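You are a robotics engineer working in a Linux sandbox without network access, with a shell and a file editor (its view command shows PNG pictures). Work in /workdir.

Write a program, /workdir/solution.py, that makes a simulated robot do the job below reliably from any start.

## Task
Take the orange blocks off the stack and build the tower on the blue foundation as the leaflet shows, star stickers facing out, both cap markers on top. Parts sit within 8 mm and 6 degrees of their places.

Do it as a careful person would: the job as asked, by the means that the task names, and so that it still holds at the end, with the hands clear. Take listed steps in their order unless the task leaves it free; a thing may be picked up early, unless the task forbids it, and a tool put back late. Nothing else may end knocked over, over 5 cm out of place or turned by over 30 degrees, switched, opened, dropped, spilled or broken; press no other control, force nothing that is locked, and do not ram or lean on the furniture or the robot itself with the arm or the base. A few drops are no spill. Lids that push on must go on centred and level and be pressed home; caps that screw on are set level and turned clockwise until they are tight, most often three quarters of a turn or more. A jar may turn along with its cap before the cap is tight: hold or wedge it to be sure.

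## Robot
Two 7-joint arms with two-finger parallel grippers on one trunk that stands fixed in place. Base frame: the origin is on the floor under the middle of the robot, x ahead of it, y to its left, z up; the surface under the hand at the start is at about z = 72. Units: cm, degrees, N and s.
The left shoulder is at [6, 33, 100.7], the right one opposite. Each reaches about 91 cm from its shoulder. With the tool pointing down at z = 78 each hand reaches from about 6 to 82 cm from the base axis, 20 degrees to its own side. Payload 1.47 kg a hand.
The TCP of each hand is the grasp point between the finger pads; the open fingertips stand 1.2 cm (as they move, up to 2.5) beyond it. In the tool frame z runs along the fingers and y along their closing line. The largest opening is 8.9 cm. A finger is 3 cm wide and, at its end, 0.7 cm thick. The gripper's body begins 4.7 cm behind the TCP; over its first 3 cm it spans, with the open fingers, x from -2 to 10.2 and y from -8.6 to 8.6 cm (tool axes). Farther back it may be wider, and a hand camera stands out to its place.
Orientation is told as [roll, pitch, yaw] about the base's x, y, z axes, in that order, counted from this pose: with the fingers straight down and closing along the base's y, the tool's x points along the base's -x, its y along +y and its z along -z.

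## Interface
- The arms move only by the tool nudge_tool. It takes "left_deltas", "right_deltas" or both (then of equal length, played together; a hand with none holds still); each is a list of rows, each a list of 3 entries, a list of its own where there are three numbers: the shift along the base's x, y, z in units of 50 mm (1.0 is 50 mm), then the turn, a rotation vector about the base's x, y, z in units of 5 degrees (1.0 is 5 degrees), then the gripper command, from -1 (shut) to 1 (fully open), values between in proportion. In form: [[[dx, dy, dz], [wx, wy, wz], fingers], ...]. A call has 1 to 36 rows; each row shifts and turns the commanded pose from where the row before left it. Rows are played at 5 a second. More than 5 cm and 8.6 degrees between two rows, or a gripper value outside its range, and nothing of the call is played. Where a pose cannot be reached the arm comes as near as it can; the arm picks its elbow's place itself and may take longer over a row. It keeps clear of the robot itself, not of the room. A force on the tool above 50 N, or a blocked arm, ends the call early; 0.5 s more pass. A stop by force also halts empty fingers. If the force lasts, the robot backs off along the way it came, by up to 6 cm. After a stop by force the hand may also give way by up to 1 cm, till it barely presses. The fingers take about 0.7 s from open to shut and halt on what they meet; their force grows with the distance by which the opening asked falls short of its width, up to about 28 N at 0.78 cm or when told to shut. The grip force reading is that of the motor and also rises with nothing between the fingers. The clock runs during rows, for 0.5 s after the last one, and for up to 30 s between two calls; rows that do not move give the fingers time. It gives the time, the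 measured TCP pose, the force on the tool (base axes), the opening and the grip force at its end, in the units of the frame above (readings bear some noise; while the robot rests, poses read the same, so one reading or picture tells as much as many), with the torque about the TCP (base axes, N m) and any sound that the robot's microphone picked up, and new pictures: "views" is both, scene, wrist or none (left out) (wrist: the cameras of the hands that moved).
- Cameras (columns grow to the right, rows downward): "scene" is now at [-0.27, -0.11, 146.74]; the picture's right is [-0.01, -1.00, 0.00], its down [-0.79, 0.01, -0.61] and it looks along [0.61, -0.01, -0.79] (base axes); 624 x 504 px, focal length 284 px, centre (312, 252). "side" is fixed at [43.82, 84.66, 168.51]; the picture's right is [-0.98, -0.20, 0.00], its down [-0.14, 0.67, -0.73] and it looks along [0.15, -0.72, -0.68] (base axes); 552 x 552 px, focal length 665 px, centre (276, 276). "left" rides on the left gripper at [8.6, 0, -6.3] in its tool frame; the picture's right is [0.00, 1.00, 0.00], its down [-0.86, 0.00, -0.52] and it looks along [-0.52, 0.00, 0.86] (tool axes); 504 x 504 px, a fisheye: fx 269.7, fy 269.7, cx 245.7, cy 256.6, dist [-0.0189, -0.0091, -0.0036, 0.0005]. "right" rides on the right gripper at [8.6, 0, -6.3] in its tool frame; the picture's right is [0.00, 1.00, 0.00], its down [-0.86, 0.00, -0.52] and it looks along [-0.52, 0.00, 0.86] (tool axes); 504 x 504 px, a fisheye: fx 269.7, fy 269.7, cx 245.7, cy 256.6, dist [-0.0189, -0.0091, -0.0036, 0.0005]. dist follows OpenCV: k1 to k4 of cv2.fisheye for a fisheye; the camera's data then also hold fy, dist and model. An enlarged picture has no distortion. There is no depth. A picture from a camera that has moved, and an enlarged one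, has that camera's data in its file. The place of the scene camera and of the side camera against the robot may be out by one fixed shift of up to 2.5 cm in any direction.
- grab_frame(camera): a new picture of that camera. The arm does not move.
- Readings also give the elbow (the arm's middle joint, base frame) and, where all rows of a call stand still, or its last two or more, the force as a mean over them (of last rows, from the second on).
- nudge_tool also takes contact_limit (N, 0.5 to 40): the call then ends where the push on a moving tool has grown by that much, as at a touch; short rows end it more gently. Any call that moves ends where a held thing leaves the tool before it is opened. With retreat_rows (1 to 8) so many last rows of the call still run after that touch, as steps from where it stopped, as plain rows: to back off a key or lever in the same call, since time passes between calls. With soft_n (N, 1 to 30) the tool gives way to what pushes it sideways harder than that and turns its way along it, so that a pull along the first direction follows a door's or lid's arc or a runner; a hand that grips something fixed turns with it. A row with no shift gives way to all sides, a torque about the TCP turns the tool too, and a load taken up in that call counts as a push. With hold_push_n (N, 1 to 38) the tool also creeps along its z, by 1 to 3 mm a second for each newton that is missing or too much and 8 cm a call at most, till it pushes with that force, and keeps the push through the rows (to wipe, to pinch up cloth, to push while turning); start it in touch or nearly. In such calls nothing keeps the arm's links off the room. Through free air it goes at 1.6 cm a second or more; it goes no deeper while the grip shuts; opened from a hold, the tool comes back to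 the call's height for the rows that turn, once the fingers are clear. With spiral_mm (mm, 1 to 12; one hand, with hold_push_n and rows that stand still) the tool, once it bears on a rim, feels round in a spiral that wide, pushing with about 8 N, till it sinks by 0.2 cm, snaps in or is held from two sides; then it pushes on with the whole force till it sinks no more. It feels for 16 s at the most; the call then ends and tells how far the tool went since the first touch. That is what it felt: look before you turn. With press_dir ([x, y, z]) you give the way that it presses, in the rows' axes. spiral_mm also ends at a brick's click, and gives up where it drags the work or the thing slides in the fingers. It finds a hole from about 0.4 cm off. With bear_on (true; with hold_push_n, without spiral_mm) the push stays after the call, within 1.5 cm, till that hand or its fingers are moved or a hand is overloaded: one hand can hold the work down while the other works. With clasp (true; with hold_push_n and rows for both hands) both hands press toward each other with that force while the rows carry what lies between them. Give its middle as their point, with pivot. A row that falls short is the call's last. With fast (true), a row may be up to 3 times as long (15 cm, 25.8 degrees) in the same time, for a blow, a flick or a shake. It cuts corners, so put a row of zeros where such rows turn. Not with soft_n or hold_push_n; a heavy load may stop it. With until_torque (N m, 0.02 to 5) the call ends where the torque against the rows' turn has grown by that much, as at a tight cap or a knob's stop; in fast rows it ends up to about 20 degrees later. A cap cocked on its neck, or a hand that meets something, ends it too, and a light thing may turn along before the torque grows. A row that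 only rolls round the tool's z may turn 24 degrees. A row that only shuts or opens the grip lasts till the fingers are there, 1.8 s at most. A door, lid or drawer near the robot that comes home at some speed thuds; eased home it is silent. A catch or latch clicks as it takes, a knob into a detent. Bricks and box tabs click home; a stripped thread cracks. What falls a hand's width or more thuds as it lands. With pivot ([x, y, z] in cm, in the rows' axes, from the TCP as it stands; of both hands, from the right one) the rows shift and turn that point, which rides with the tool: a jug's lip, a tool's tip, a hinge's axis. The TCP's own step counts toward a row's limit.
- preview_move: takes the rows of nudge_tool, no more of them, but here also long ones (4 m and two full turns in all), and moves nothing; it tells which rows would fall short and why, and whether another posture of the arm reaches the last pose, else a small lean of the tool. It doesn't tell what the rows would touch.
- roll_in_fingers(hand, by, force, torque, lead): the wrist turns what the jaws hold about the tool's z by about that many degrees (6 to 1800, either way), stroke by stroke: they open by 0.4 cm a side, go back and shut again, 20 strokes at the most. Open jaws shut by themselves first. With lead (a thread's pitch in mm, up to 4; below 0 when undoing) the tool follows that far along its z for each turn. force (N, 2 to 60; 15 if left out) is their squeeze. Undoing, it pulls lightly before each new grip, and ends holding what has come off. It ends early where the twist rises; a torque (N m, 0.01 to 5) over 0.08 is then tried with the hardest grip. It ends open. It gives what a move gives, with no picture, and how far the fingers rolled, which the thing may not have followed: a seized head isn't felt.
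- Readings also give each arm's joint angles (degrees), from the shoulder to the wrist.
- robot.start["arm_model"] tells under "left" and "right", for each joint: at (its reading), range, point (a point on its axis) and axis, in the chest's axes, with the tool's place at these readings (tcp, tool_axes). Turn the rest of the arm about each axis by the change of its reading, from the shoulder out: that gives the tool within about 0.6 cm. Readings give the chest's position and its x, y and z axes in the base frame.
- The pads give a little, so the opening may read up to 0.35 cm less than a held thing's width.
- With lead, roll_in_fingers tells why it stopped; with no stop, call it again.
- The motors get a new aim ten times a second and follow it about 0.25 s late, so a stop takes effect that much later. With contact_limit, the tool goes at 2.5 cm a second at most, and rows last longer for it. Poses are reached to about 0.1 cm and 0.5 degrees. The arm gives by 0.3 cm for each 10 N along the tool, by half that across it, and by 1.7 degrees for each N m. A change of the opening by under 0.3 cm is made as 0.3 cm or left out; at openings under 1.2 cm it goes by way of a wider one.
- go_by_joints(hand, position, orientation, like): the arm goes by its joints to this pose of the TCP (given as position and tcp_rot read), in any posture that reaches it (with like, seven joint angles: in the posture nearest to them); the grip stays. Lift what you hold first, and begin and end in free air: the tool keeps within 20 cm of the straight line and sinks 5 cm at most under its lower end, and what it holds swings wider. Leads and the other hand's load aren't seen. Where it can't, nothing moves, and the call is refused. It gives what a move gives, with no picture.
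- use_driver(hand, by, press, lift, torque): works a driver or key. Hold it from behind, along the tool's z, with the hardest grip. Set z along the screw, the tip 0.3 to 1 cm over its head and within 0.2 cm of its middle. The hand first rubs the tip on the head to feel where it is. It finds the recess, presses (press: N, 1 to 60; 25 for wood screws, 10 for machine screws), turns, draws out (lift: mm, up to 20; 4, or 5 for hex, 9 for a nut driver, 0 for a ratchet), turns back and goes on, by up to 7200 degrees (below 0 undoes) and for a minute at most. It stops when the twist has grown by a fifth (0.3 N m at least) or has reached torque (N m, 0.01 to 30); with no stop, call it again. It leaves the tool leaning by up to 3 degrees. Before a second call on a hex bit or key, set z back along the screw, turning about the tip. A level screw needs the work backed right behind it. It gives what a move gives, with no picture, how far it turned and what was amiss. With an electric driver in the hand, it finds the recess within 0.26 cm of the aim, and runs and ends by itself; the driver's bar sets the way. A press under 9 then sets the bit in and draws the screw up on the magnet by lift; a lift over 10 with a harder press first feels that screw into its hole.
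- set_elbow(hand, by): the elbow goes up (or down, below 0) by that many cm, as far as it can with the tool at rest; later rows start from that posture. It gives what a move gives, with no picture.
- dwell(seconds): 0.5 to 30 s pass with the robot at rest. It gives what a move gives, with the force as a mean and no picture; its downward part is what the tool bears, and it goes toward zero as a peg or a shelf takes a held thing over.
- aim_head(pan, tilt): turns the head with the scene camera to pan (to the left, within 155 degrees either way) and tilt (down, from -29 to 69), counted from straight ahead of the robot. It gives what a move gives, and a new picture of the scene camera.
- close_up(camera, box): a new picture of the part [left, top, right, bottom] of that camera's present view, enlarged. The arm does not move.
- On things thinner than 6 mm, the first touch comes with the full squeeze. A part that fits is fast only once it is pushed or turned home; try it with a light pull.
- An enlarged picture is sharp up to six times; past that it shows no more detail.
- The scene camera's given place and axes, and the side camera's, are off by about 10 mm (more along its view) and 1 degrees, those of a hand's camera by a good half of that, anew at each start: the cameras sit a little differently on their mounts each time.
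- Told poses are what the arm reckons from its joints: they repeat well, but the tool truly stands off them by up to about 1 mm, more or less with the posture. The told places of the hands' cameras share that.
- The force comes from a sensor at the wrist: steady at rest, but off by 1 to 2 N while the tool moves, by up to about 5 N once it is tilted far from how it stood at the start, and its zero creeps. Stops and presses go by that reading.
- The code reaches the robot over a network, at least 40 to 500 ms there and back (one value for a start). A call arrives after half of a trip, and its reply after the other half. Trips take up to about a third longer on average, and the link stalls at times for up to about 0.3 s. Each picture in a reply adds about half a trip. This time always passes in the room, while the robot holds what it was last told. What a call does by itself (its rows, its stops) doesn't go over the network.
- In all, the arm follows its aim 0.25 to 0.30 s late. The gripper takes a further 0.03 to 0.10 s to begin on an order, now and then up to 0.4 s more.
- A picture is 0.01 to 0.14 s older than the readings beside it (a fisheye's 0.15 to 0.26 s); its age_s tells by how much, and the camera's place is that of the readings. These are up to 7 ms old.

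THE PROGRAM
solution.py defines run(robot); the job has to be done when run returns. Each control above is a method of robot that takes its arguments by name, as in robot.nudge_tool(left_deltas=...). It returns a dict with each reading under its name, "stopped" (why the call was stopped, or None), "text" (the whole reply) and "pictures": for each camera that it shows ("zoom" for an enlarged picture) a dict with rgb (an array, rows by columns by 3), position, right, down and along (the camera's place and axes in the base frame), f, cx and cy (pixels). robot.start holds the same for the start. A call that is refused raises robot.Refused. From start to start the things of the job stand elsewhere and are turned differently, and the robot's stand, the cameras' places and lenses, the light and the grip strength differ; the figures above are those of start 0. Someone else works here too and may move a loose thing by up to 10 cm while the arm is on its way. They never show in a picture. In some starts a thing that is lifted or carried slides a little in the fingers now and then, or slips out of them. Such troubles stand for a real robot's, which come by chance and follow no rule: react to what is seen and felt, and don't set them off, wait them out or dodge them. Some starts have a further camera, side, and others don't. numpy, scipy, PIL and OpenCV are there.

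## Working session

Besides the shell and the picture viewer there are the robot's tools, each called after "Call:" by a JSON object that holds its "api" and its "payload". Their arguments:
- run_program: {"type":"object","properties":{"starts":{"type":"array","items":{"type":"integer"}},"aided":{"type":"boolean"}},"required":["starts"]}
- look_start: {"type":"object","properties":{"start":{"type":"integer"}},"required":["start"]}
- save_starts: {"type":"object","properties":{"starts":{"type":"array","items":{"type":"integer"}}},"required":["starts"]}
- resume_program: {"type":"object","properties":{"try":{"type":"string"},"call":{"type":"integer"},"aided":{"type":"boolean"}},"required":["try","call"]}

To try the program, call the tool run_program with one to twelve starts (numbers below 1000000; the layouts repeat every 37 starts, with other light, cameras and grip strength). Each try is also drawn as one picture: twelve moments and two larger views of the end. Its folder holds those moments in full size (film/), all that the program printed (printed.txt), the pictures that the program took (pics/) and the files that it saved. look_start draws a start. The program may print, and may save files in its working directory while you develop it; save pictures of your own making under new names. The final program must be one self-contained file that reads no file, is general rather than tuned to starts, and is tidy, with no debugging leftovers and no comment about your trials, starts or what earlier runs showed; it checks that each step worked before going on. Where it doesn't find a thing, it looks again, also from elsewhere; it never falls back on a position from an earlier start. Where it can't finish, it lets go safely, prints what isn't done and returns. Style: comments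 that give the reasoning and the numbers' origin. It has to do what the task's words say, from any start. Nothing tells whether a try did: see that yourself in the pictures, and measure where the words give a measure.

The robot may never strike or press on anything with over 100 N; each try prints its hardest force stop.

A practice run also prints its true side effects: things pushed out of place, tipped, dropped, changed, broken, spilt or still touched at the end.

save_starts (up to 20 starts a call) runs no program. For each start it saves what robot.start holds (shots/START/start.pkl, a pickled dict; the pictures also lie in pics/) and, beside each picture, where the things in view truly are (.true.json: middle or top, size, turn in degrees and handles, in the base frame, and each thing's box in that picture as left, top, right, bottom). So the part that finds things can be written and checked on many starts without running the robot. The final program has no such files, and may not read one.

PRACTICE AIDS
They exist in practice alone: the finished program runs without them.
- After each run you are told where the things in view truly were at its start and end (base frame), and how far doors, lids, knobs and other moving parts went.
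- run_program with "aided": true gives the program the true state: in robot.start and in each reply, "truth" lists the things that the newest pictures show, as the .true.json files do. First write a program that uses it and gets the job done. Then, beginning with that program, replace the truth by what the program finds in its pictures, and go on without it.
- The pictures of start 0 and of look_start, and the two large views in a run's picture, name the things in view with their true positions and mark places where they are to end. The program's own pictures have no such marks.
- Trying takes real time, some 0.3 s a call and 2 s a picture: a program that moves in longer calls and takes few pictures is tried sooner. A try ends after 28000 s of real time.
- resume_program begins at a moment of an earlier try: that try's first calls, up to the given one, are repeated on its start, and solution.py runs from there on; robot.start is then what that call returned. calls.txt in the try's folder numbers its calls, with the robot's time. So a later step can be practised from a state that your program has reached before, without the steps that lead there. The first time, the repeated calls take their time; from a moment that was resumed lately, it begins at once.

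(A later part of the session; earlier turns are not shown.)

```bash
cd /workdir && cat src/40_plan.py
```

```text
# ---------------------------------------------------------------- the leaflet, and how to get a part to its place

class Slot:
    """A place in the tower, in the foundation's frame."""

    def __init__(self, name, kind, x, y, layer, yaw=0, starred=False):
        self.name, self.kind, self.starred = name, kind, starred
        self.T = upright(x * PITCH, y * PITCH, PLATE + layer * LAYER, yaw)
        self.period = 360 if starred else 180 if kind == 'block' else 90      # turns that leave the part the same
        self.part = None

    def holds(self, part):
        """Whether a part sits here, to within the task's 8 mm and 6 degrees."""
        if (part.kind, part.starred) != (self.kind, self.starred) or not part.plate or part.plate.kind != 'foundation':
            return False
        miss = inverse(part.plate.T @ self.T) @ part.T
        return np.linalg.norm(miss[:3, 3]) < 0.8 and abs(wrap(yaw_of(miss), self.period)) < 6


def tower_steps():
    """The leaflet's steps 2 to 6, with x to the right and y to the back. Half a turn leaves the tower the same."""
    return [[Slot(f'step 2, block {n + 1}', 'block', x, 0, 0, 90) for n, x in enumerate((-1.5, -0.5, 0.5, 1.5))],
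            [Slot(f'step 3, block {n + 1}', 'block', x, 0.5, 1) for n, x in enumerate((-1, 1))],
            [Slot(f'step 4, block {n + 1}', 'block', x, -0.5, 1) for n, x in enumerate((-1, 1))],
            [Slot('step 5, back starred block', 'block', 0, 0.5, 2, 180, True),
             Slot('step 5, front starred block', 'block', 0, -0.5, 2, 0, True)],
            [Slot('step 6, back cap', 'cap', -0.5, 0.5, 3), Slot('step 6, front cap', 'cap', 0.5, -0.5, 3)]]


UNSEAT = STUD_HEIGHT + 1.2       # a lift that takes a part off its studs, or the fingers off a part
HOVER = STUD_HEIGHT + 1.7        # where a carried part waits over its place, with room for a slide in the fingers
SWING = 10.0                     # a lift that lets a block, taken lying on its side, swing down under the fingers
FALLEN = 40.0                    # tilted by more than this, a part is first set up again
MARGINS = (1.6, 1.1, 0.6)        # room round a carried part: as planned, and what may be given up on the way
EMPTY_ROOM = (1.0, 3.0)          # room round an empty hand, and how much higher it goes where it can reach
MOST_TRIES = 8                   # a part that so many carries in a row have not set right is left alone
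RELAY_COST = 10.0                # a set-down on the way weighs about as much as a very steep lean
# A way to hold a part: the tool's pose in the part's frame, the shift in it that takes the fingers off,
# and how far the hand goes straight up or down with the part.
GRIP = np.dtype([('T', float, (4, 4)), ('off', float, 3), ('lift', float), ('lean', float),
                 ('width', float), ('opening', float)])


def grips_on(places, depth, leans, width, opening, back=0, swings=False):
    """Grips from both sides at some places: poses whose z points out of the part, and x along the closing line.

    The hand may lean about that line. A stud tapers, so a leaning pad bears on it with its lowest corner alone,
    and that corner goes to the place. In a hole the corner goes this deep, and the 3 cm wide finger is centred.
    Each grip comes twice: as the part is taken, and as it is set down. By then a block that was taken lying has
    swung into line about that corner, but for some 10 degrees that the pads' friction holds.
    The fingers leave an upright part straight up, and a fallen one by going this far back along themselves.
    """
    def grip(place, lean, lift):
        R, angle = turn([lean, 0, 0]) @ turn([0, 0, -90]) @ DOWN, np.radians(abs(lean) + 1e-6)
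        aside = np.sign(lean) * (depth * np.tan(angle) - min(depth / np.tan(angle), 3 * np.cos(angle))) / 2
        T = place @ pose(R, (0, aside, -depth) - R @ (-1.5 * np.sign(lean), 0, fingertip(width)))
        return T, -back * T[:3, 2] if back else UNSEAT * place[:3, 2], SWING if back else lift, lean, width, opening

    places = [place @ upright(0, 0, 0, side) for place in places for side in (0, 180)]
    return np.array([[grip(place, lean, UNSEAT), grip(place, np.clip(lean, -10, 10) if swings else lean, HOVER)]
                     for lean in leans for place in places], GRIP)


# The jaws close along a block's length, so that its weight does not turn it between the pads.
STUDS = [upright(x, 0, LAYER + 0.35) for x in (-PITCH / 2, PITCH / 2)]
WALLS = [upright(0, 0, 0, yaw) @ upright((BODY['cap'][0] - CAP_WALL) / 2, 0, BODY['cap'][2])
         for yaw in (0, 90, 180, 270)]
# The openings leave over 1 cm on each side of a stud or wall, several times what a close view may be off.
GRIPS = {'block': grips_on(STUDS, 0, (-20, -10, 0, 12, 20, 30, 40, 50, 60), STUD_WIDTH, 7.4),
         'cap': grips_on(WALLS, 2.9, (-20, -10, 0, 10, 20, 30, 40), CAP_WALL, 3.4)}
# A fallen part is taken by whatever faces up or aside: a block on its end across its upper stud, and one that
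# lies upside down by the wall between its sockets. A cap just fits between the open jaws, from any side.
ACROSS = grips_on([stud @ upright(0, 0, 0, 90) for stud in STUDS], 0, (-60, -50, 50, 60), STUD_WIDTH, 7.4, 5, True)
UNDERSIDE = [pose(turn([180, 0, 0]))]
AROUND = [upright(0, 0, BODY['cap'][2] / 2, yaw) @ pose(turn([roll, 0, 0]))
          for yaw in (0, 90) for roll in range(0, 360, 20)]
FALLEN_GRIPS = {
    'block': np.vstack([grips_on(STUDS, 0, (-85, -72, -60, -45, -20, 0, 20, 45, 60, 72, 85), STUD_WIDTH, 7.4, 5, True),
                        ACROSS[abs(ACROSS['T'][:, 0, 0, 3]) > PITCH / 2],
                        grips_on(UNDERSIDE, 2.0, (-50, -40, -20, 0, 20, 40, 50), PITCH - SOCKET, 7.4, 5)]),
    'cap': np.vstack([grips_on(WALLS, 2.3, (-55, -40, -25, 0, 25, 40, 55), CAP_WALL, 3.4, 5),
                      grips_on(AROUND, -1.0, (0,), BODY['cap'][0], OPEN, 8)])}


def stand_off(T, grip):
    """The tool's pose just clear of a part that lies at T."""
    return T @ shifted(grip['T'], grip['off'])


class Spot:
    """Where a part is to be set down: on a plate's studs (pose in the plate's frame) or on the table."""

    def __init__(self, plate, T, slot=None, tip=0.0, roll=0.0):
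        self.plate, self.local, self.slot = plate, T, slot
        self.tip = tip               # beyond the arm's reach a block comes in tipped up by this, its near edge first
        self.roll = roll             # a part that is laid on its side is let go this far short, and falls the rest

    def seated(self):
        return self.local if self.plate is None else self.plate.T @ self.local

    def released(self):
        """The pose in which the part is let go. Tipping draws the sockets' far rims in, which is made up for."""
        edge = upright(-np.sign(self.tip) * BODY['block'][0] / 2, 0, 0)
        return self.seated() @ edge @ pose(turn([self.roll, -self.tip, 0]), (self.tip / 55, 0, 0)) @ inverse(edge)

    def receive(self, part):
        """Notes that the part now sits here. Returns the slot that this fills, if any."""
        part.T, part.plate, part.handled = self.seated(), self.plate, True
        if self.slot:
            self.slot.part = part
        return self.slot


class Carry:
    """One hand takes one part, in one grip, to one spot."""

    def __init__(self, hand, part, grips, spot):
        self.hand, self.part, self.spot = hand, part, spot
        self.grip, self.hold = grips
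        self.rough = self.grip['lift'] == SWING      # then it is not known just how the part hangs, or how it will lie
        self.posture = None          # the joint angles to begin with, at the perch over the part


class Planner:
    def __init__(self, world, reach):
        self.world, self.reach = world, reach
        self.steps = tower_steps()
        self.slots = [slot for step in self.steps for slot in step]
        # Each part's carries since it was last set down exactly; another grip or the other hand is then preferred.
        self.tried = collections.defaultdict(list)

    def recount(self):
        for slot in self.slots:
            slot.part = next((part for part in self.world.parts if slot.holds(part)), None)

    def open_step(self):
        return next((step for step in self.steps if not all(slot.part for slot in step)), None)

    def loose(self, kind):
        """The parts of a kind that are not yet in the tower."""
        built = [slot.part for slot in self.slots]
        return [part for part in self.world.parts if part.kind == kind and part not in built]

    # ---- one carry

    def sidestep(self, part, T):
        """A small shift away from the parts that stand right beside this pose, to go up or down clear of them."""
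        away = np.zeros(2)
        size = np.array(BODY[part.kind][:2]) / 2
        for other in self.world.parts if tilt_of(T) < 30 else ():
            if other is not part and other.kind in GRIPS and abs(other.T[2, 3] - T[2, 3]) < LAYER / 2:
                relative = inverse(T) @ other.T
                gap = abs(relative[:2, 3]) - size - abs(relative[:2, :2]) @ BODY[other.kind][:2] / 2
                if gap.max() < 1.5 and gap.min() < -2:
                    away[gap.argmax()] -= np.sign(relative[gap.argmax(), 3])
        return np.r_[T[:2, :2] @ np.sign(away) * 1.6, 0]

    def strain(self, hand, part, grips, T, obstacles):
        """For each grip, how near the arm is to full stretch with the part at pose T; infinite where it won't do."""
        reach, tools, off = self.reach[hand], T @ grips['T'], stand_off(T, grips)
        over = shifted(tools, np.outer(grips['lift'], (0, 0, 1)))
        spare = np.min([reach.spare(poses) for poses in (tools, off, over, shifted(over, self.sidestep(part, T)))], 0)
        good = (spare >= 0) & (tools[:, 2, 2] < -0.3)
        for poses, opening in itertools.product((tools, off) if tilt_of(T) > 5 else (tools,), set(grips['opening'])):
            some = good & (grips['opening'] == opening)
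            if some.any():
                good[some] = (reach.clear(poses[some], body_points(opening), obstacles, 0.8) &
                              reach.clear(poses[some], finger_points(opening), obstacles, 0.1))
        return np.where(good, np.maximum(3 - spare, 0), np.inf)

    def errand(self, carry, held, spot):
        """For a part held at this pose in the tool frame: the hover beside the spot, the load's hull, the obstacles."""
        part, hold = carry.part, carry.hold
        hover = shifted(spot.released() @ inverse(held), self.sidestep(part, spot.seated()) + (0, 0, hold['lift']))
        hull = [apply(T, part.skin()) for T in ([held, inverse(carry.grip['T'])] if carry.rough else [held])]
        return hover, np.vstack([hand_points(hold['width']), *hull]), self.world.obstacles(part)

    def options(self, part, T, spots):
        """Carries of the part from pose T to any of the spots, as (cost, carry), the cheapest first."""
        grips = (GRIPS if tilt_of(T) < FALLEN else FALLEN_GRIPS)[part.kind]
        obstacles, found = self.world.obstacles(part), []
        # A block that comes in tipped leans over its near end, so nothing may stand there.
        ends = grid([-BODY['block'][0] / 2, BODY['block'][0] / 2], [0], [LAYER])
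        spots = [spot for spot in spots if not spot.plate or (obstacles.leave_room(part, spot.seated()) and (
            not spot.tip or obstacles.lift_needed(apply(spot.released(), ends), 0.05) < 0))]
        # A lean toward the camera's side brings it near to things, and a steep one leaves the pads little hold.
        lean = grips['lean'][:, 0]
        awkward = np.where(lean < 0, 2 - lean / 5, (lean > 0) * 1.5 + lean / 12 + (lean > 50) * 6)
        for hand in HANDS if len(self.tried[part]) < MOST_TRIES else ():
            taking = awkward + self.strain(hand, part, grips[:, 0], T, obstacles)
            taking += sum(1 + 1 * (grips['width'][:, 0] == carry.grip['width']) + 3 * (grips[:, 0] == carry.grip)
                          for carry in self.tried[part] if carry.hand == hand)
            usable, taking = grips[np.isfinite(taking)], taking[np.isfinite(taking)]
            for spot in spots if len(usable) else ():
                goal = spot.released()
                rolls = self.reach[hand].wrist(np.array([T, goal]) @ usable['T'])[1] % 360
                cost = taking + self.strain(hand, part, usable[:, 1], goal, obstacles)
                cost += 1.5 * abs(spot.tip) + 10 * bool(spot.tip)         # a level set-down is much the surer
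                cost += abs(rolls[:, 1] - rolls[:, 0]) / 60 + np.linalg.norm(goal[:2, 3] - T[:2, 3]) / 25
                found += [(cost[k], Carry(hand, part, usable[k], spot)) for k in np.flatnonzero(np.isfinite(cost))]
        return sorted(found, key=lambda option: option[0])

    def works(self, carry, T):
        """Whether the arm gets through the whole carry, from its perch before to its perch after, in some posture."""
        reach, grip, hold, goal = self.reach[carry.hand], carry.grip, carry.hold, carry.spot.released()
        hover, hull, obstacles = self.errand(carry, inverse(hold['T']), carry.spot)
        grasp, release = T @ grip['T'], goal @ hold['T']
        lifted = shifted(grasp, self.sidestep(carry.part, T) + (0, 0, grip['lift']))
        hand, everything = hand_points(grip['opening']), self.world.obstacles()
        ways = [next(reach.routes(reach.perch(P, everything), off, hand, obstacles, *EMPTY_ROOM), None)
                for P, off in ((grasp, stand_off(T, grip)), (raised(release, 9), stand_off(goal, hold)))]
        if ways[0] is None or ways[1] is None:
            return False
        for path in itertools.islice(reach.routes(lifted, hover, hull, obstacles, MARGINS[0], 1.5), 0, 12, 4):
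            chain = np.vstack([along(ways[0]), [grasp], along(path), [release], along(ways[1][::-1])])
            carry.posture, room = reach.joints.posture(chain, obstacles)
            if room > 0.3:
                return True
        return False

    def best(self, part, T, spots):
        """The cheapest carry that also has a free path, with its cost. Past the first few, only some are tried."""
        options = self.options(part, T, spots)
        options = options[:8] + options[8::len(options) // 12 + 1]
        return next(((cost, carry) for cost, carry in options if self.works(carry, T)), (np.inf, None))

    # ---- places to set a part down

    def goals(self, slot, tips=(0,)):
        return [Spot(self.world.foundation, slot.T @ upright(0, 0, 0, yaw), slot, tip)
                for yaw in range(0, 360, slot.period) for tip in tips]

    def resting_spots(self, part):
        """Free studs where a part can wait, other than a place that the leaflet keeps for a part to come."""
        kept = [self.world.foundation.T @ slot.T for slot in self.slots]
        return [Spot(plate, T) for plate, T in self.world.seats(part)
                if min(difference(plate.T @ T, other)[0] for other in kept + [part.T]) > 1]

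    def flat_spots(self, part, roll=0, yaws=range(0, 360, 45)):
        """Free places on the table. A part that is rolled about its length may also lie on the stack's studs.

        The table stands square to the robot, so it surely fills the rectangle round the plates and the middles of
        the other things on it. A part's middle is kept 3 cm inside that, and its sides 2 cm from other things.
        """
        world, (middle, half) = self.world, (box[0] for box in part.boxes())
        feet = np.vstack([apply(other.T, other.skin()) if other in (world.stack, world.foundation) else other.T[:3, 3]
                          for other in world.parts if other.plate is None and not other.astray()])
        places = np.array([upright(x, y, 0, yaw) for x, y, yaw in
                           grid(*map(np.arange, feet.min(0)[:2] + 3, feet.max(0)[:2] - 3, (4, 4)), yaws)])
        poses = places @ pose(turn([roll, 0, 0])) @ upright(*-middle)
        points = apply(poses, part.skin())
        highest = world.obstacles(part).lift_needed(points * (1, 1, 0), 2.0) - 2.0
        bearers = Obstacles(world.group(world.stack) if roll else [], TABLE, world.walls)
        quarters = grid([-1, 1], [-1, 1], [0])[:, None] * grid([0.3, 0.55, 0.8], [0.6, 0.85], [0]) * half
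        ground = bearers.lift_needed(apply(places[:, None], quarters), 0.0).min(1)       # each quarter must be borne
        return [Spot(None, raised(T, height - points[..., 2].min()), roll=25 * np.sign(roll))
                for T, height in zip(poses[ground > highest - 0.3], ground[ground > highest - 0.3])]

    def refuges(self, carry, origin):
        """Spots where a hand could get rid of its load: where it came from, or else the nearest."""
        part = carry.part
        spots = sorted(self.resting_spots(part) + self.flat_spots(part),
                       key=lambda spot: np.dot(difference(spot.seated(), part.T), (1, 0.2)))
        return (spot for spot in origin + spots if self.within_reach(carry, spot))

    def within_reach(self, carry, spot):
        obstacles = self.world.obstacles(carry.part)
        return np.isfinite(self.strain(carry.hand, carry.part, np.array([carry.hold]), spot.released(), obstacles)[0])

    # ---- the order of the work

    def plan(self, parts, slot):
        """The first carry on the cheapest way of getting any of the parts into the slot, with that way's cost."""
        for tips in ((0,), (4, -4, 8, -8, 12, -12, 16, -16, 20, -20))[:2 if slot.kind == 'block' else 1]:
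            spots = self.goals(slot, tips)
            cost, carry = min((self.best(part, part.T, spots) for part in parts), key=lambda option: option[0])
            relays = []
            for part in parts if cost > RELAY_COST + 5 + 1.5 * tips[0] else ():
                for rest in self.resting_spots(part):
                    second = self.options(part, rest.seated(), spots)
                    first = self.options(part, part.T, [rest]) if second else []
                    if first:
                        relays.append((first[0][0] + second[0][0] + RELAY_COST, part, rest))
            for estimate, part, rest in sorted(relays, key=lambda relay: relay[0])[:10]:
                if estimate < cost:
                    first, second = self.best(part, part.T, [rest]), self.best(part, rest.seated(), spots)
                    if first[0] + second[0] + RELAY_COST < cost:
                        cost, carry = first[0] + second[0] + RELAY_COST, first[1]
            if carry:
                break
        return cost, carry

    def fill(self, slot):
        """The plan for a slot. Parts that were moved before go first, then the stack from the top."""
        rank = {part: 99 if part.plate is not self.world.stack or part.handled else round(part.T[2, 3] / LAYER)
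                for part in self.loose(slot.kind)
                if part.starred == slot.starred and not part.astray() and not self.world.covered(part)}
        for level in sorted(set(rank.values()), reverse=True):
            cost, carry = self.plan([part for part in rank if rank[part] == level], slot)
            if carry:
                return cost, carry
        return np.inf, None

    @contextlib.contextmanager
    def in_thought(self):
        """Whatever is done to the world and the slots in here is undone again."""
        parts = list(self.world.parts)
        saved = [(thing, dict(vars(thing))) for thing in parts + self.slots]
        try:
            yield
        finally:
            self.world.parts = parts
            for thing, state in saved:
                vars(thing).update(state)

    def rehearse(self, order):
        """What it would cost to fill these slots in this order; infinite if no way is found."""
        total = 0.0
        with self.in_thought():
            for slot in order:
                for _ in range(3):
                    cost, carry = self.fill(slot)
                    if carry is None or carry.spot.receive(carry.part):
                        break
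                    total += RELAY_COST + 5
                total += cost
        return total

    def arrange(self, step):
        """Orders a step's slots: from its far end, which the near parts may bar, unless the other way is easier."""
        first, last = (np.linalg.norm((self.world.foundation.T @ step[end].T)[:2, 3]) for end in (0, -1))
        if first < last:
            step.reverse()
        if self.rehearse(step[::-1]) < self.rehearse(step):
            step.reverse()

    def rescue(self):
        """A carry that brings a cap out from where the finished tower would hide it, if there is such a cap."""
        goals = [goal for slot in self.slots if slot.kind == 'cap' and not slot.part for goal in self.goals(slot)]
        for cap in [cap for cap in self.loose('cap') if not cap.astray()]:
            spots = []
            with self.in_thought():
                self.world.parts += [Part('block', self.world.foundation.T @ slot.T) for slot in self.slots
                                     if slot.kind == 'block' and not slot.part]
                if self.best(cap, cap.T, goals)[1] is None:
                    spots = [(self.best(cap, spot.seated(), goals)[0], spot) for spot in self.flat_spots(cap, yaws=[0])]
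            for cost, spot in sorted(spots, key=lambda option: option[0]):
                turned = [Spot(None, spot.local @ upright(0, 0, 0, yaw)) for yaw in (0, 90, 180, 270)]
                carry = self.best(cap, cap.T, turned)[1] if np.isfinite(cost) else None
                if carry:
                    return carry
        return None

    def tidy(self, part, slot):
        """A carry for a part that lies astray or in the tower's way: into the slot if it belongs there, else aside.

        A fallen part that can't be set up at once is first laid on its side, where a hand can then get at its top.
        """
        fits = (part.kind, part.starred) == (slot.kind, slot.starred) and tilt_of(part.T) < FALLEN
        carry = self.plan([part], slot)[1] if fits else None
        studs = [spot for spot in self.resting_spots(part) if spot.plate is self.world.stack]
        for spots in (self.flat_spots(part), studs):         # the table forgives more than studs do
            carry = carry or self.best(part, part.T, spots)[1]
        if carry or tilt_of(part.T) < FALLEN:
            return carry
        grips, obstacles = FALLEN_GRIPS[part.kind][:, 0], self.world.obstacles(part)
        from_top = grips[grips['T'][:, 2, 2] < 0]
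        return self.best(part, part.T, [
            spot for spot in self.flat_spots(part, 90) + self.flat_spots(part, -90)
            if any((self.strain(hand, part, from_top, spot.seated(), obstacles) == 0).sum() > 2 for hand in HANDS)])[1]

    def next_carry(self):
        """What to do next, in the leaflet's order; None if the tower stands or no way is found."""
        step = self.open_step()
        if step is None:
            return None
        if not any(slot.part for slot in step):
            self.arrange(step)
        slot = next(slot for slot in step if not slot.part)
        strays = [part for kind in GRIPS for part in self.loose(kind)
                  if (part.astray() or part.plate is self.world.foundation) and not self.world.covered(part)]
        for part in sorted(strays, key=lambda part: -part.middle()[2]):
            carry = self.tidy(part, slot)
            if carry:
                return carry
        return (slot.kind == 'block' and self.rescue()) or self.fill(slot)[1]
```

```bash
cd /workdir && cat src/50_job.py
```

```text
# ---------------------------------------------------------------- the job

def tool_pose(arm, x, y, z, camera_side, lean):
    """The left hand with its camera to that side (a bearing) and its fingers leaning that way; the right mirrors it."""
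    side = np.sign(arm.reach.shoulder[1])
    return pose(turn([0, 0, side * camera_side + 180]) @ turn([0, lean, 0]) @ DOWN, (x, side * y, z))


PARKED = (34, 44, 126, -60, 45)          # out of the other arm's way, with the middle of the table in view
# High views of the whole table. The hand turns widely between them, which shows how its camera sits.
ROUND = (PARKED, (42, 44, 124, 120, 0), (44, 44, 124, 0, 35), (44, 16, 124, -40, 40), (46, 8, 124, -90, 0))
OTHER_ROUND = ((30, 52, 124, -30, 35), (52, 42, 124, -70, 40), (58, 30, 124, 30, 25), (56, 10, 124, -60, 20),
               (36, 18, 124, 0, 15))
SLIDE_PER_GAP = 4.0                      # the stud's taper: the jaws close by 1 mm as it slides out by 4 mm
MOST_CARRIES = 45                        # twelve parts, with ample room for relays and mishaps


class Job:
    def __init__(self, robot):
        self.arms = {hand: Arm(robot, hand) for hand in HANDS}
        self.world = World()
        self.eyes = Eyes(robot, self.world, self.arms)
        self.planner = Planner(self.world, {hand: arm.reach for hand, arm in self.arms.items()})
        self.rounds = itertools.cycle((ROUND, OTHER_ROUND))
        self.missing = []            # things that the latest survey did not find; each survey seeks them anew

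    # ---- getting about

    def other(self, arm):
        return self.arms[other_hand(arm.hand)]

    def go(self, arm, goal):
        """Takes an empty hand to a pose along a free path."""
        if max(difference(arm.aim, goal)) > 1:
            hand, obstacles = hand_points(arm.opening), self.world.obstacles()
            path = arm.reach.route(arm.angles, arm.aim, goal, hand, obstacles, *EMPTY_ROOM)
            if path is None:
                raise Trouble(f'the {arm.hand} hand has no free path')
            arm.follow(path, BRISK)

    def rise(self, arm):
        """Takes an empty hand up over everything; where no path seems free, by feeling its way."""
        perch = arm.reach.perch(arm.aim, self.world.obstacles())
        try:
            self.go(arm, perch)
        except Trouble:
            arm.feel([perch], 1.5 * BUMP)                    # it may have to slip out past something

    def travel(self, arm, goal, posture=None):
        """Takes an empty hand up, over by its joints, and down to a pose, so that it arrives in a chosen posture."""
        obstacles, joints = self.world.obstacles(), arm.reach.joints
        self.rise(arm)
        if posture is None:
            posture = joints.postures(arm.reach.perch(goal, obstacles), [0])[0]
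        home = joints.postures(tool_pose(arm, 42, 36, 128, 0, 0), [0])[0]
        # A wide swing can be refused, as the tool would stray too far from the straight line; smaller ones are not.
        for stops in ([posture], [(arm.angles + posture) / 2, posture], [home, posture]):
            if all(joints.clear_between(arm.angles, stop, obstacles) and arm.swing(stop) for stop in stops):
                return self.go(arm, goal)
        raise Trouble(f'the {arm.hand} arm cannot change its posture')

    def park(self, arm):
        goal = tool_pose(arm, *PARKED)
        if max(difference(arm.aim, goal)) > 3:
            self.travel(arm, goal)

    def viewpoint(self, arm, T):
        """From just off a part, the hand backs away along its fingers to see more of it, as far as there is room."""
        poses = shifted([T] * 3, np.outer((4.5, 3.0, 1.5), -T[:3, 2]))
        good = (arm.reach.spare(poses) > 0) & arm.reach.clear(poses, body_points(OPEN), self.world.obstacles(), 1.0)
        return poses[good.argmax()] if good.any() else T

    # ---- looking

    def look_round(self, places):
        views = []
        for arm in self.arms.values():
            self.park(self.other(arm))
            if arm.opening < OPEN:
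                self.rise(arm)
                arm.jaws(OPEN)
            for place in places:
                with contextlib.suppress(Trouble):           # the other views will do
                    self.travel(arm, tool_pose(arm, *place))
                    views.append(self.eyes.look(arm))
        return views

    def survey(self, doubtful=()):
        """Looks over the whole table, and again from other places while something does not show."""
        self.missing += doubtful
        for places in itertools.islice(self.rounds, 3):
            views = self.look_round(places)
            self.missing = self.eyes.review(views, self.missing) if self.eyes.calibrated else self.eyes.discover(views)
            if not self.missing:
                break
        self.planner.recount()
        for part in self.missing:
            print(f'A {part.kind} is nowhere to be seen.')
        if not self.eyes.calibrated or any(part.kind not in GRIPS for part in self.missing):
            raise GiveUp('the kit was not found')
        self.world.note_walls()

    def look_close(self, arm):
        """Views from a hand and from the parked one. Only the first tells exactly where things are for that hand."""
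        views = [self.eyes.look(arm), self.eyes.look(self.other(arm))]
        views[1].slack *= 8
        return views

    # ---- one carry

    def confirm(self, views, part):
        """Measures a thing from near by. Returns whether it is still where it was."""
        expected = part.T
        if not self.eyes.confirm(views, part):
            raise Trouble(f'the {part.kind} does not show where it should')
        return near(expected, part.T, 1.5, 8)

    def approach(self, arm, carry):
        """Brings the open hand near the part and measures it. Returns whether it lies the way up that was planned."""
        part, grip = carry.part, carry.grip
        self.park(self.other(arm))
        self.rise(arm)
        arm.opening = grip['opening']
        self.travel(arm, self.viewpoint(arm, stand_off(part.T, grip)), carry.posture)
        if abs(arm.gap - arm.opening) > 0.3:
            arm.jaws(arm.opening)
        views = self.look_close(arm)
        if not self.confirm(views, part):
            raise Trouble(f'the {part.kind} has been moved')
        measured = part.T
        if carry.rough:              # only from so near can a cap's mouth be told surely from its socket
            self.eyes.turn_right(views, part)
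        if not near(measured, part.T, 1.5, 8):
            self.world.settle(part)
            return False
        return True

    def take(self, arm, carry):
        """Grips the part and lifts it clear."""
        part, grip = carry.part, carry.grip
        touched = arm.feel([stand_off(part.T, grip), part.T @ grip['T']], BUMP)
        if not touched:
            arm.jaws(0)
        if touched or abs(arm.gap - grip['width']) > 0.45:
            arm.jaws(grip['opening'])
            arm.glide([stand_off(part.T, grip)])
            raise Trouble(f'the grip on a {part.kind} failed')
        sidestep, first_gap = self.planner.sidestep(part, part.T), arm.gap
        arm.load, arm.held, arm.swung, part.plate = part, inverse(arm.T) @ part.T, carry.rough, None
        arm.glide([raised(arm.aim, grip['lift'])])
        if carry.rough:
            arm.held = inverse(carry.hold['T'])
        else:
            slide = SLIDE_PER_GAP * max(first_gap - arm.gap, 0)
            arm.held = inverse(arm.T) @ raised(part.T, -slide)
            arm.glide([raised(arm.aim, slide), shifted(arm.aim, sidestep + (0, 0, slide))])

    def bring(self, arm, carry, spot):
        """Carries the load to just beside and over the spot."""
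        hover, hull, obstacles = self.planner.errand(carry, arm.held, spot)
        if near(arm.aim, hover, 4, 8):
            return arm.glide([hover])
        paths = (arm.reach.route(arm.angles, arm.aim, hover, hull, obstacles, margin, 1.5) for margin in MARGINS)
        path = next((path for path in paths if path is not None), None)
        if path is None:
            raise Trouble(f'the {carry.part.kind} has no free path')
        arm.follow(path, STEADY)

    def seat(self, arm, carry, spot):
        """Measures the load and its spot, and lowers it by touch till it sits down."""
        part = carry.part
        # A socket takes a stud from 6 mm off. Should it ride on the stud twice all the same, places round it are tried.
        for offset in ((0, 0), (0, 0), (0.8, 0), (-0.8, 0), (0, 0.8), (0, -0.8)):
            views = self.look_close(arm)
            still = not spot.plate or self.confirm(views, spot.plate)
            if not self.eyes.check_grip(views, arm) and (spot.plate or not arm.swung):
                raise Trouble(f'the {part.kind} has turned in the fingers')
            if still:
                goal = shifted(spot.released() @ inverse(arm.held), spot.seated()[:3, :2] @ offset)
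                touched = arm.feel([raised(goal, HOVER), raised(goal, -2)], SEATING)
                height = arm.T[2, 3] - goal[2, 3]
                if touched and (height < STUD_HEIGHT / 2 or not spot.plate):
                    return
                arm.glide([raised(arm.aim, max(HOVER - height, 1))])
            elif self.planner.within_reach(carry, spot):
                self.bring(arm, carry, spot)
            else:
                raise Trouble(f'the {spot.plate.kind} has been moved out of reach')
        raise Trouble(f'the {part.kind} does not sit down')

    def nudge_home(self, arm, spot):
        """A block that came in tipped may hang on the far stud below it, and then it leans 1.5 cm toward the robot.

        The back of the far finger pushes its near stud outward, and stops 0.7 cm short of a block that sits.
        """
        outward = np.sign(spot.tip) * spot.seated()[:3, 0]
        corners = apply(arm.aim, grid([-1.5, 1.5], [-OPEN / 2 - 0.7, OPEN / 2 + 0.7], [fingertip(OPEN)]))
        aim = spot.seated()[:3, 3] + (0, 0, LAYER + 1.0) - outward * ((PITCH + STUD_WIDTH) / 2 + 0.7)
        end = shifted(arm.aim, aim - corners[np.argmax(corners @ (outward - (0, 0, 1)))])
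        start = shifted(end, -2.5 * outward)
        arm.glide([raised(start, UNSEAT)], 1.2)
        arm.feel([start, end], LIGHT)
        arm.glide([raised(start, UNSEAT)], 1.2)

    def let_go(self, arm, hold, spot):
        part, arm.load = arm.load, None
        arm.jaws(OPEN if spot.tip else hold['opening'])
        spot.receive(part)
        off = shifted(arm.aim, (part.T if spot.tip else spot.released())[:3, :3] @ hold['off'])
        if spot.tip:
            arm.glide([off])
            self.nudge_home(arm, spot)
        arm.glide([off, self.viewpoint(arm, off)], 1.2)

    def put(self, arm, carry, spot):
        """Sets the load down on a spot, lets go, and checks how it stands."""
        self.bring(arm, carry, spot)
        if spot.roll:
            arm.feel([spot.released() @ carry.hold['T']], LIGHT)
            return self.let_go(arm, carry.hold, spot)
        self.seat(arm, carry, spot)
        self.let_go(arm, carry.hold, spot)
        if not self.confirm(self.look_close(arm), carry.part) or (spot.slot and not spot.slot.holds(carry.part)):
            raise Trouble(f'the {carry.part.kind} does not stand as it should')

    def unload(self, arm, carry, origin):
        """Sets a load down that can't go on: on a free spot if there is a way, else gently on whatever is below.

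        One that has been knocked round in the fingers is not carried any farther, as it could sweep things along.
        """
        spots = self.planner.refuges(carry, origin) if self.eyes.check_grip(self.look_close(arm), arm) else ()
        for spot in itertools.islice(spots, 4):
            if arm.load:
                with contextlib.suppress(Trouble):
                    self.put(arm, carry, spot)
        arm.set_down()

    def carry_out(self, carry):
        """Makes one carry, and then looks over the whole table if anything is in doubt or a step is finished."""
        arm, part, plates = self.arms[carry.hand], carry.part, (self.world.stack, self.world.foundation)
        origin = [] if part.astray() else [Spot(part.plate, inverse(part.plate.T) @ part.T if part.plate else part.T)]
        step, doubtful = self.planner.open_step(), [part] if carry.rough else []
        try:
            if not self.approach(arm, carry):
                return
            self.take(arm, carry)
            self.put(arm, carry, carry.spot)
        except Trouble as trouble:
            print(f'Looking again, as {trouble}.')
            doubtful = [part]
            if arm.load:
                self.unload(arm, carry, origin)
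        self.planner.tried[part] = self.planner.tried[part] + [carry] if doubtful else []
        # A close view suits the hand that took it, but its errors of a millimetre or two must not add up.
        for plate in filter(self.world.unmoved, plates):
            self.world.move(plate, self.world.surveyed[plate])
        if doubtful or step is not self.planner.open_step() or not all(map(self.world.unmoved, plates)):
            self.survey(doubtful)

    def build(self):
        """Works till a look over the whole table shows the finished tower, or leaves no way to go on."""
        self.survey()
        for _ in range(MOST_CARRIES):
            if self.planner.open_step() is None:
                return
            carry = self.planner.next_carry()
            if carry is None:
                self.survey()
                carry = self.planner.next_carry()
            if carry is None:
                return
            self.carry_out(carry)

    def stand_down(self):
        """Empties both hands, takes them clear of the work, and tells how far the job got."""
        for arm in self.arms.values():
            with contextlib.suppress(Trouble):
                arm.set_down()
                self.park(arm)
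        undone = [slot.name for slot in self.planner.slots if not slot.part]
        print('Not done: ' + '; '.join(undone) + '.' if undone else 'The tower stands as the leaflet shows.')


def run(robot):
    job = Job(robot)
    try:
        job.build()
    except (GiveUp, Trouble) as why:
        print(f'Stopping, as {why}.')
    finally:
        job.stand_down()
```

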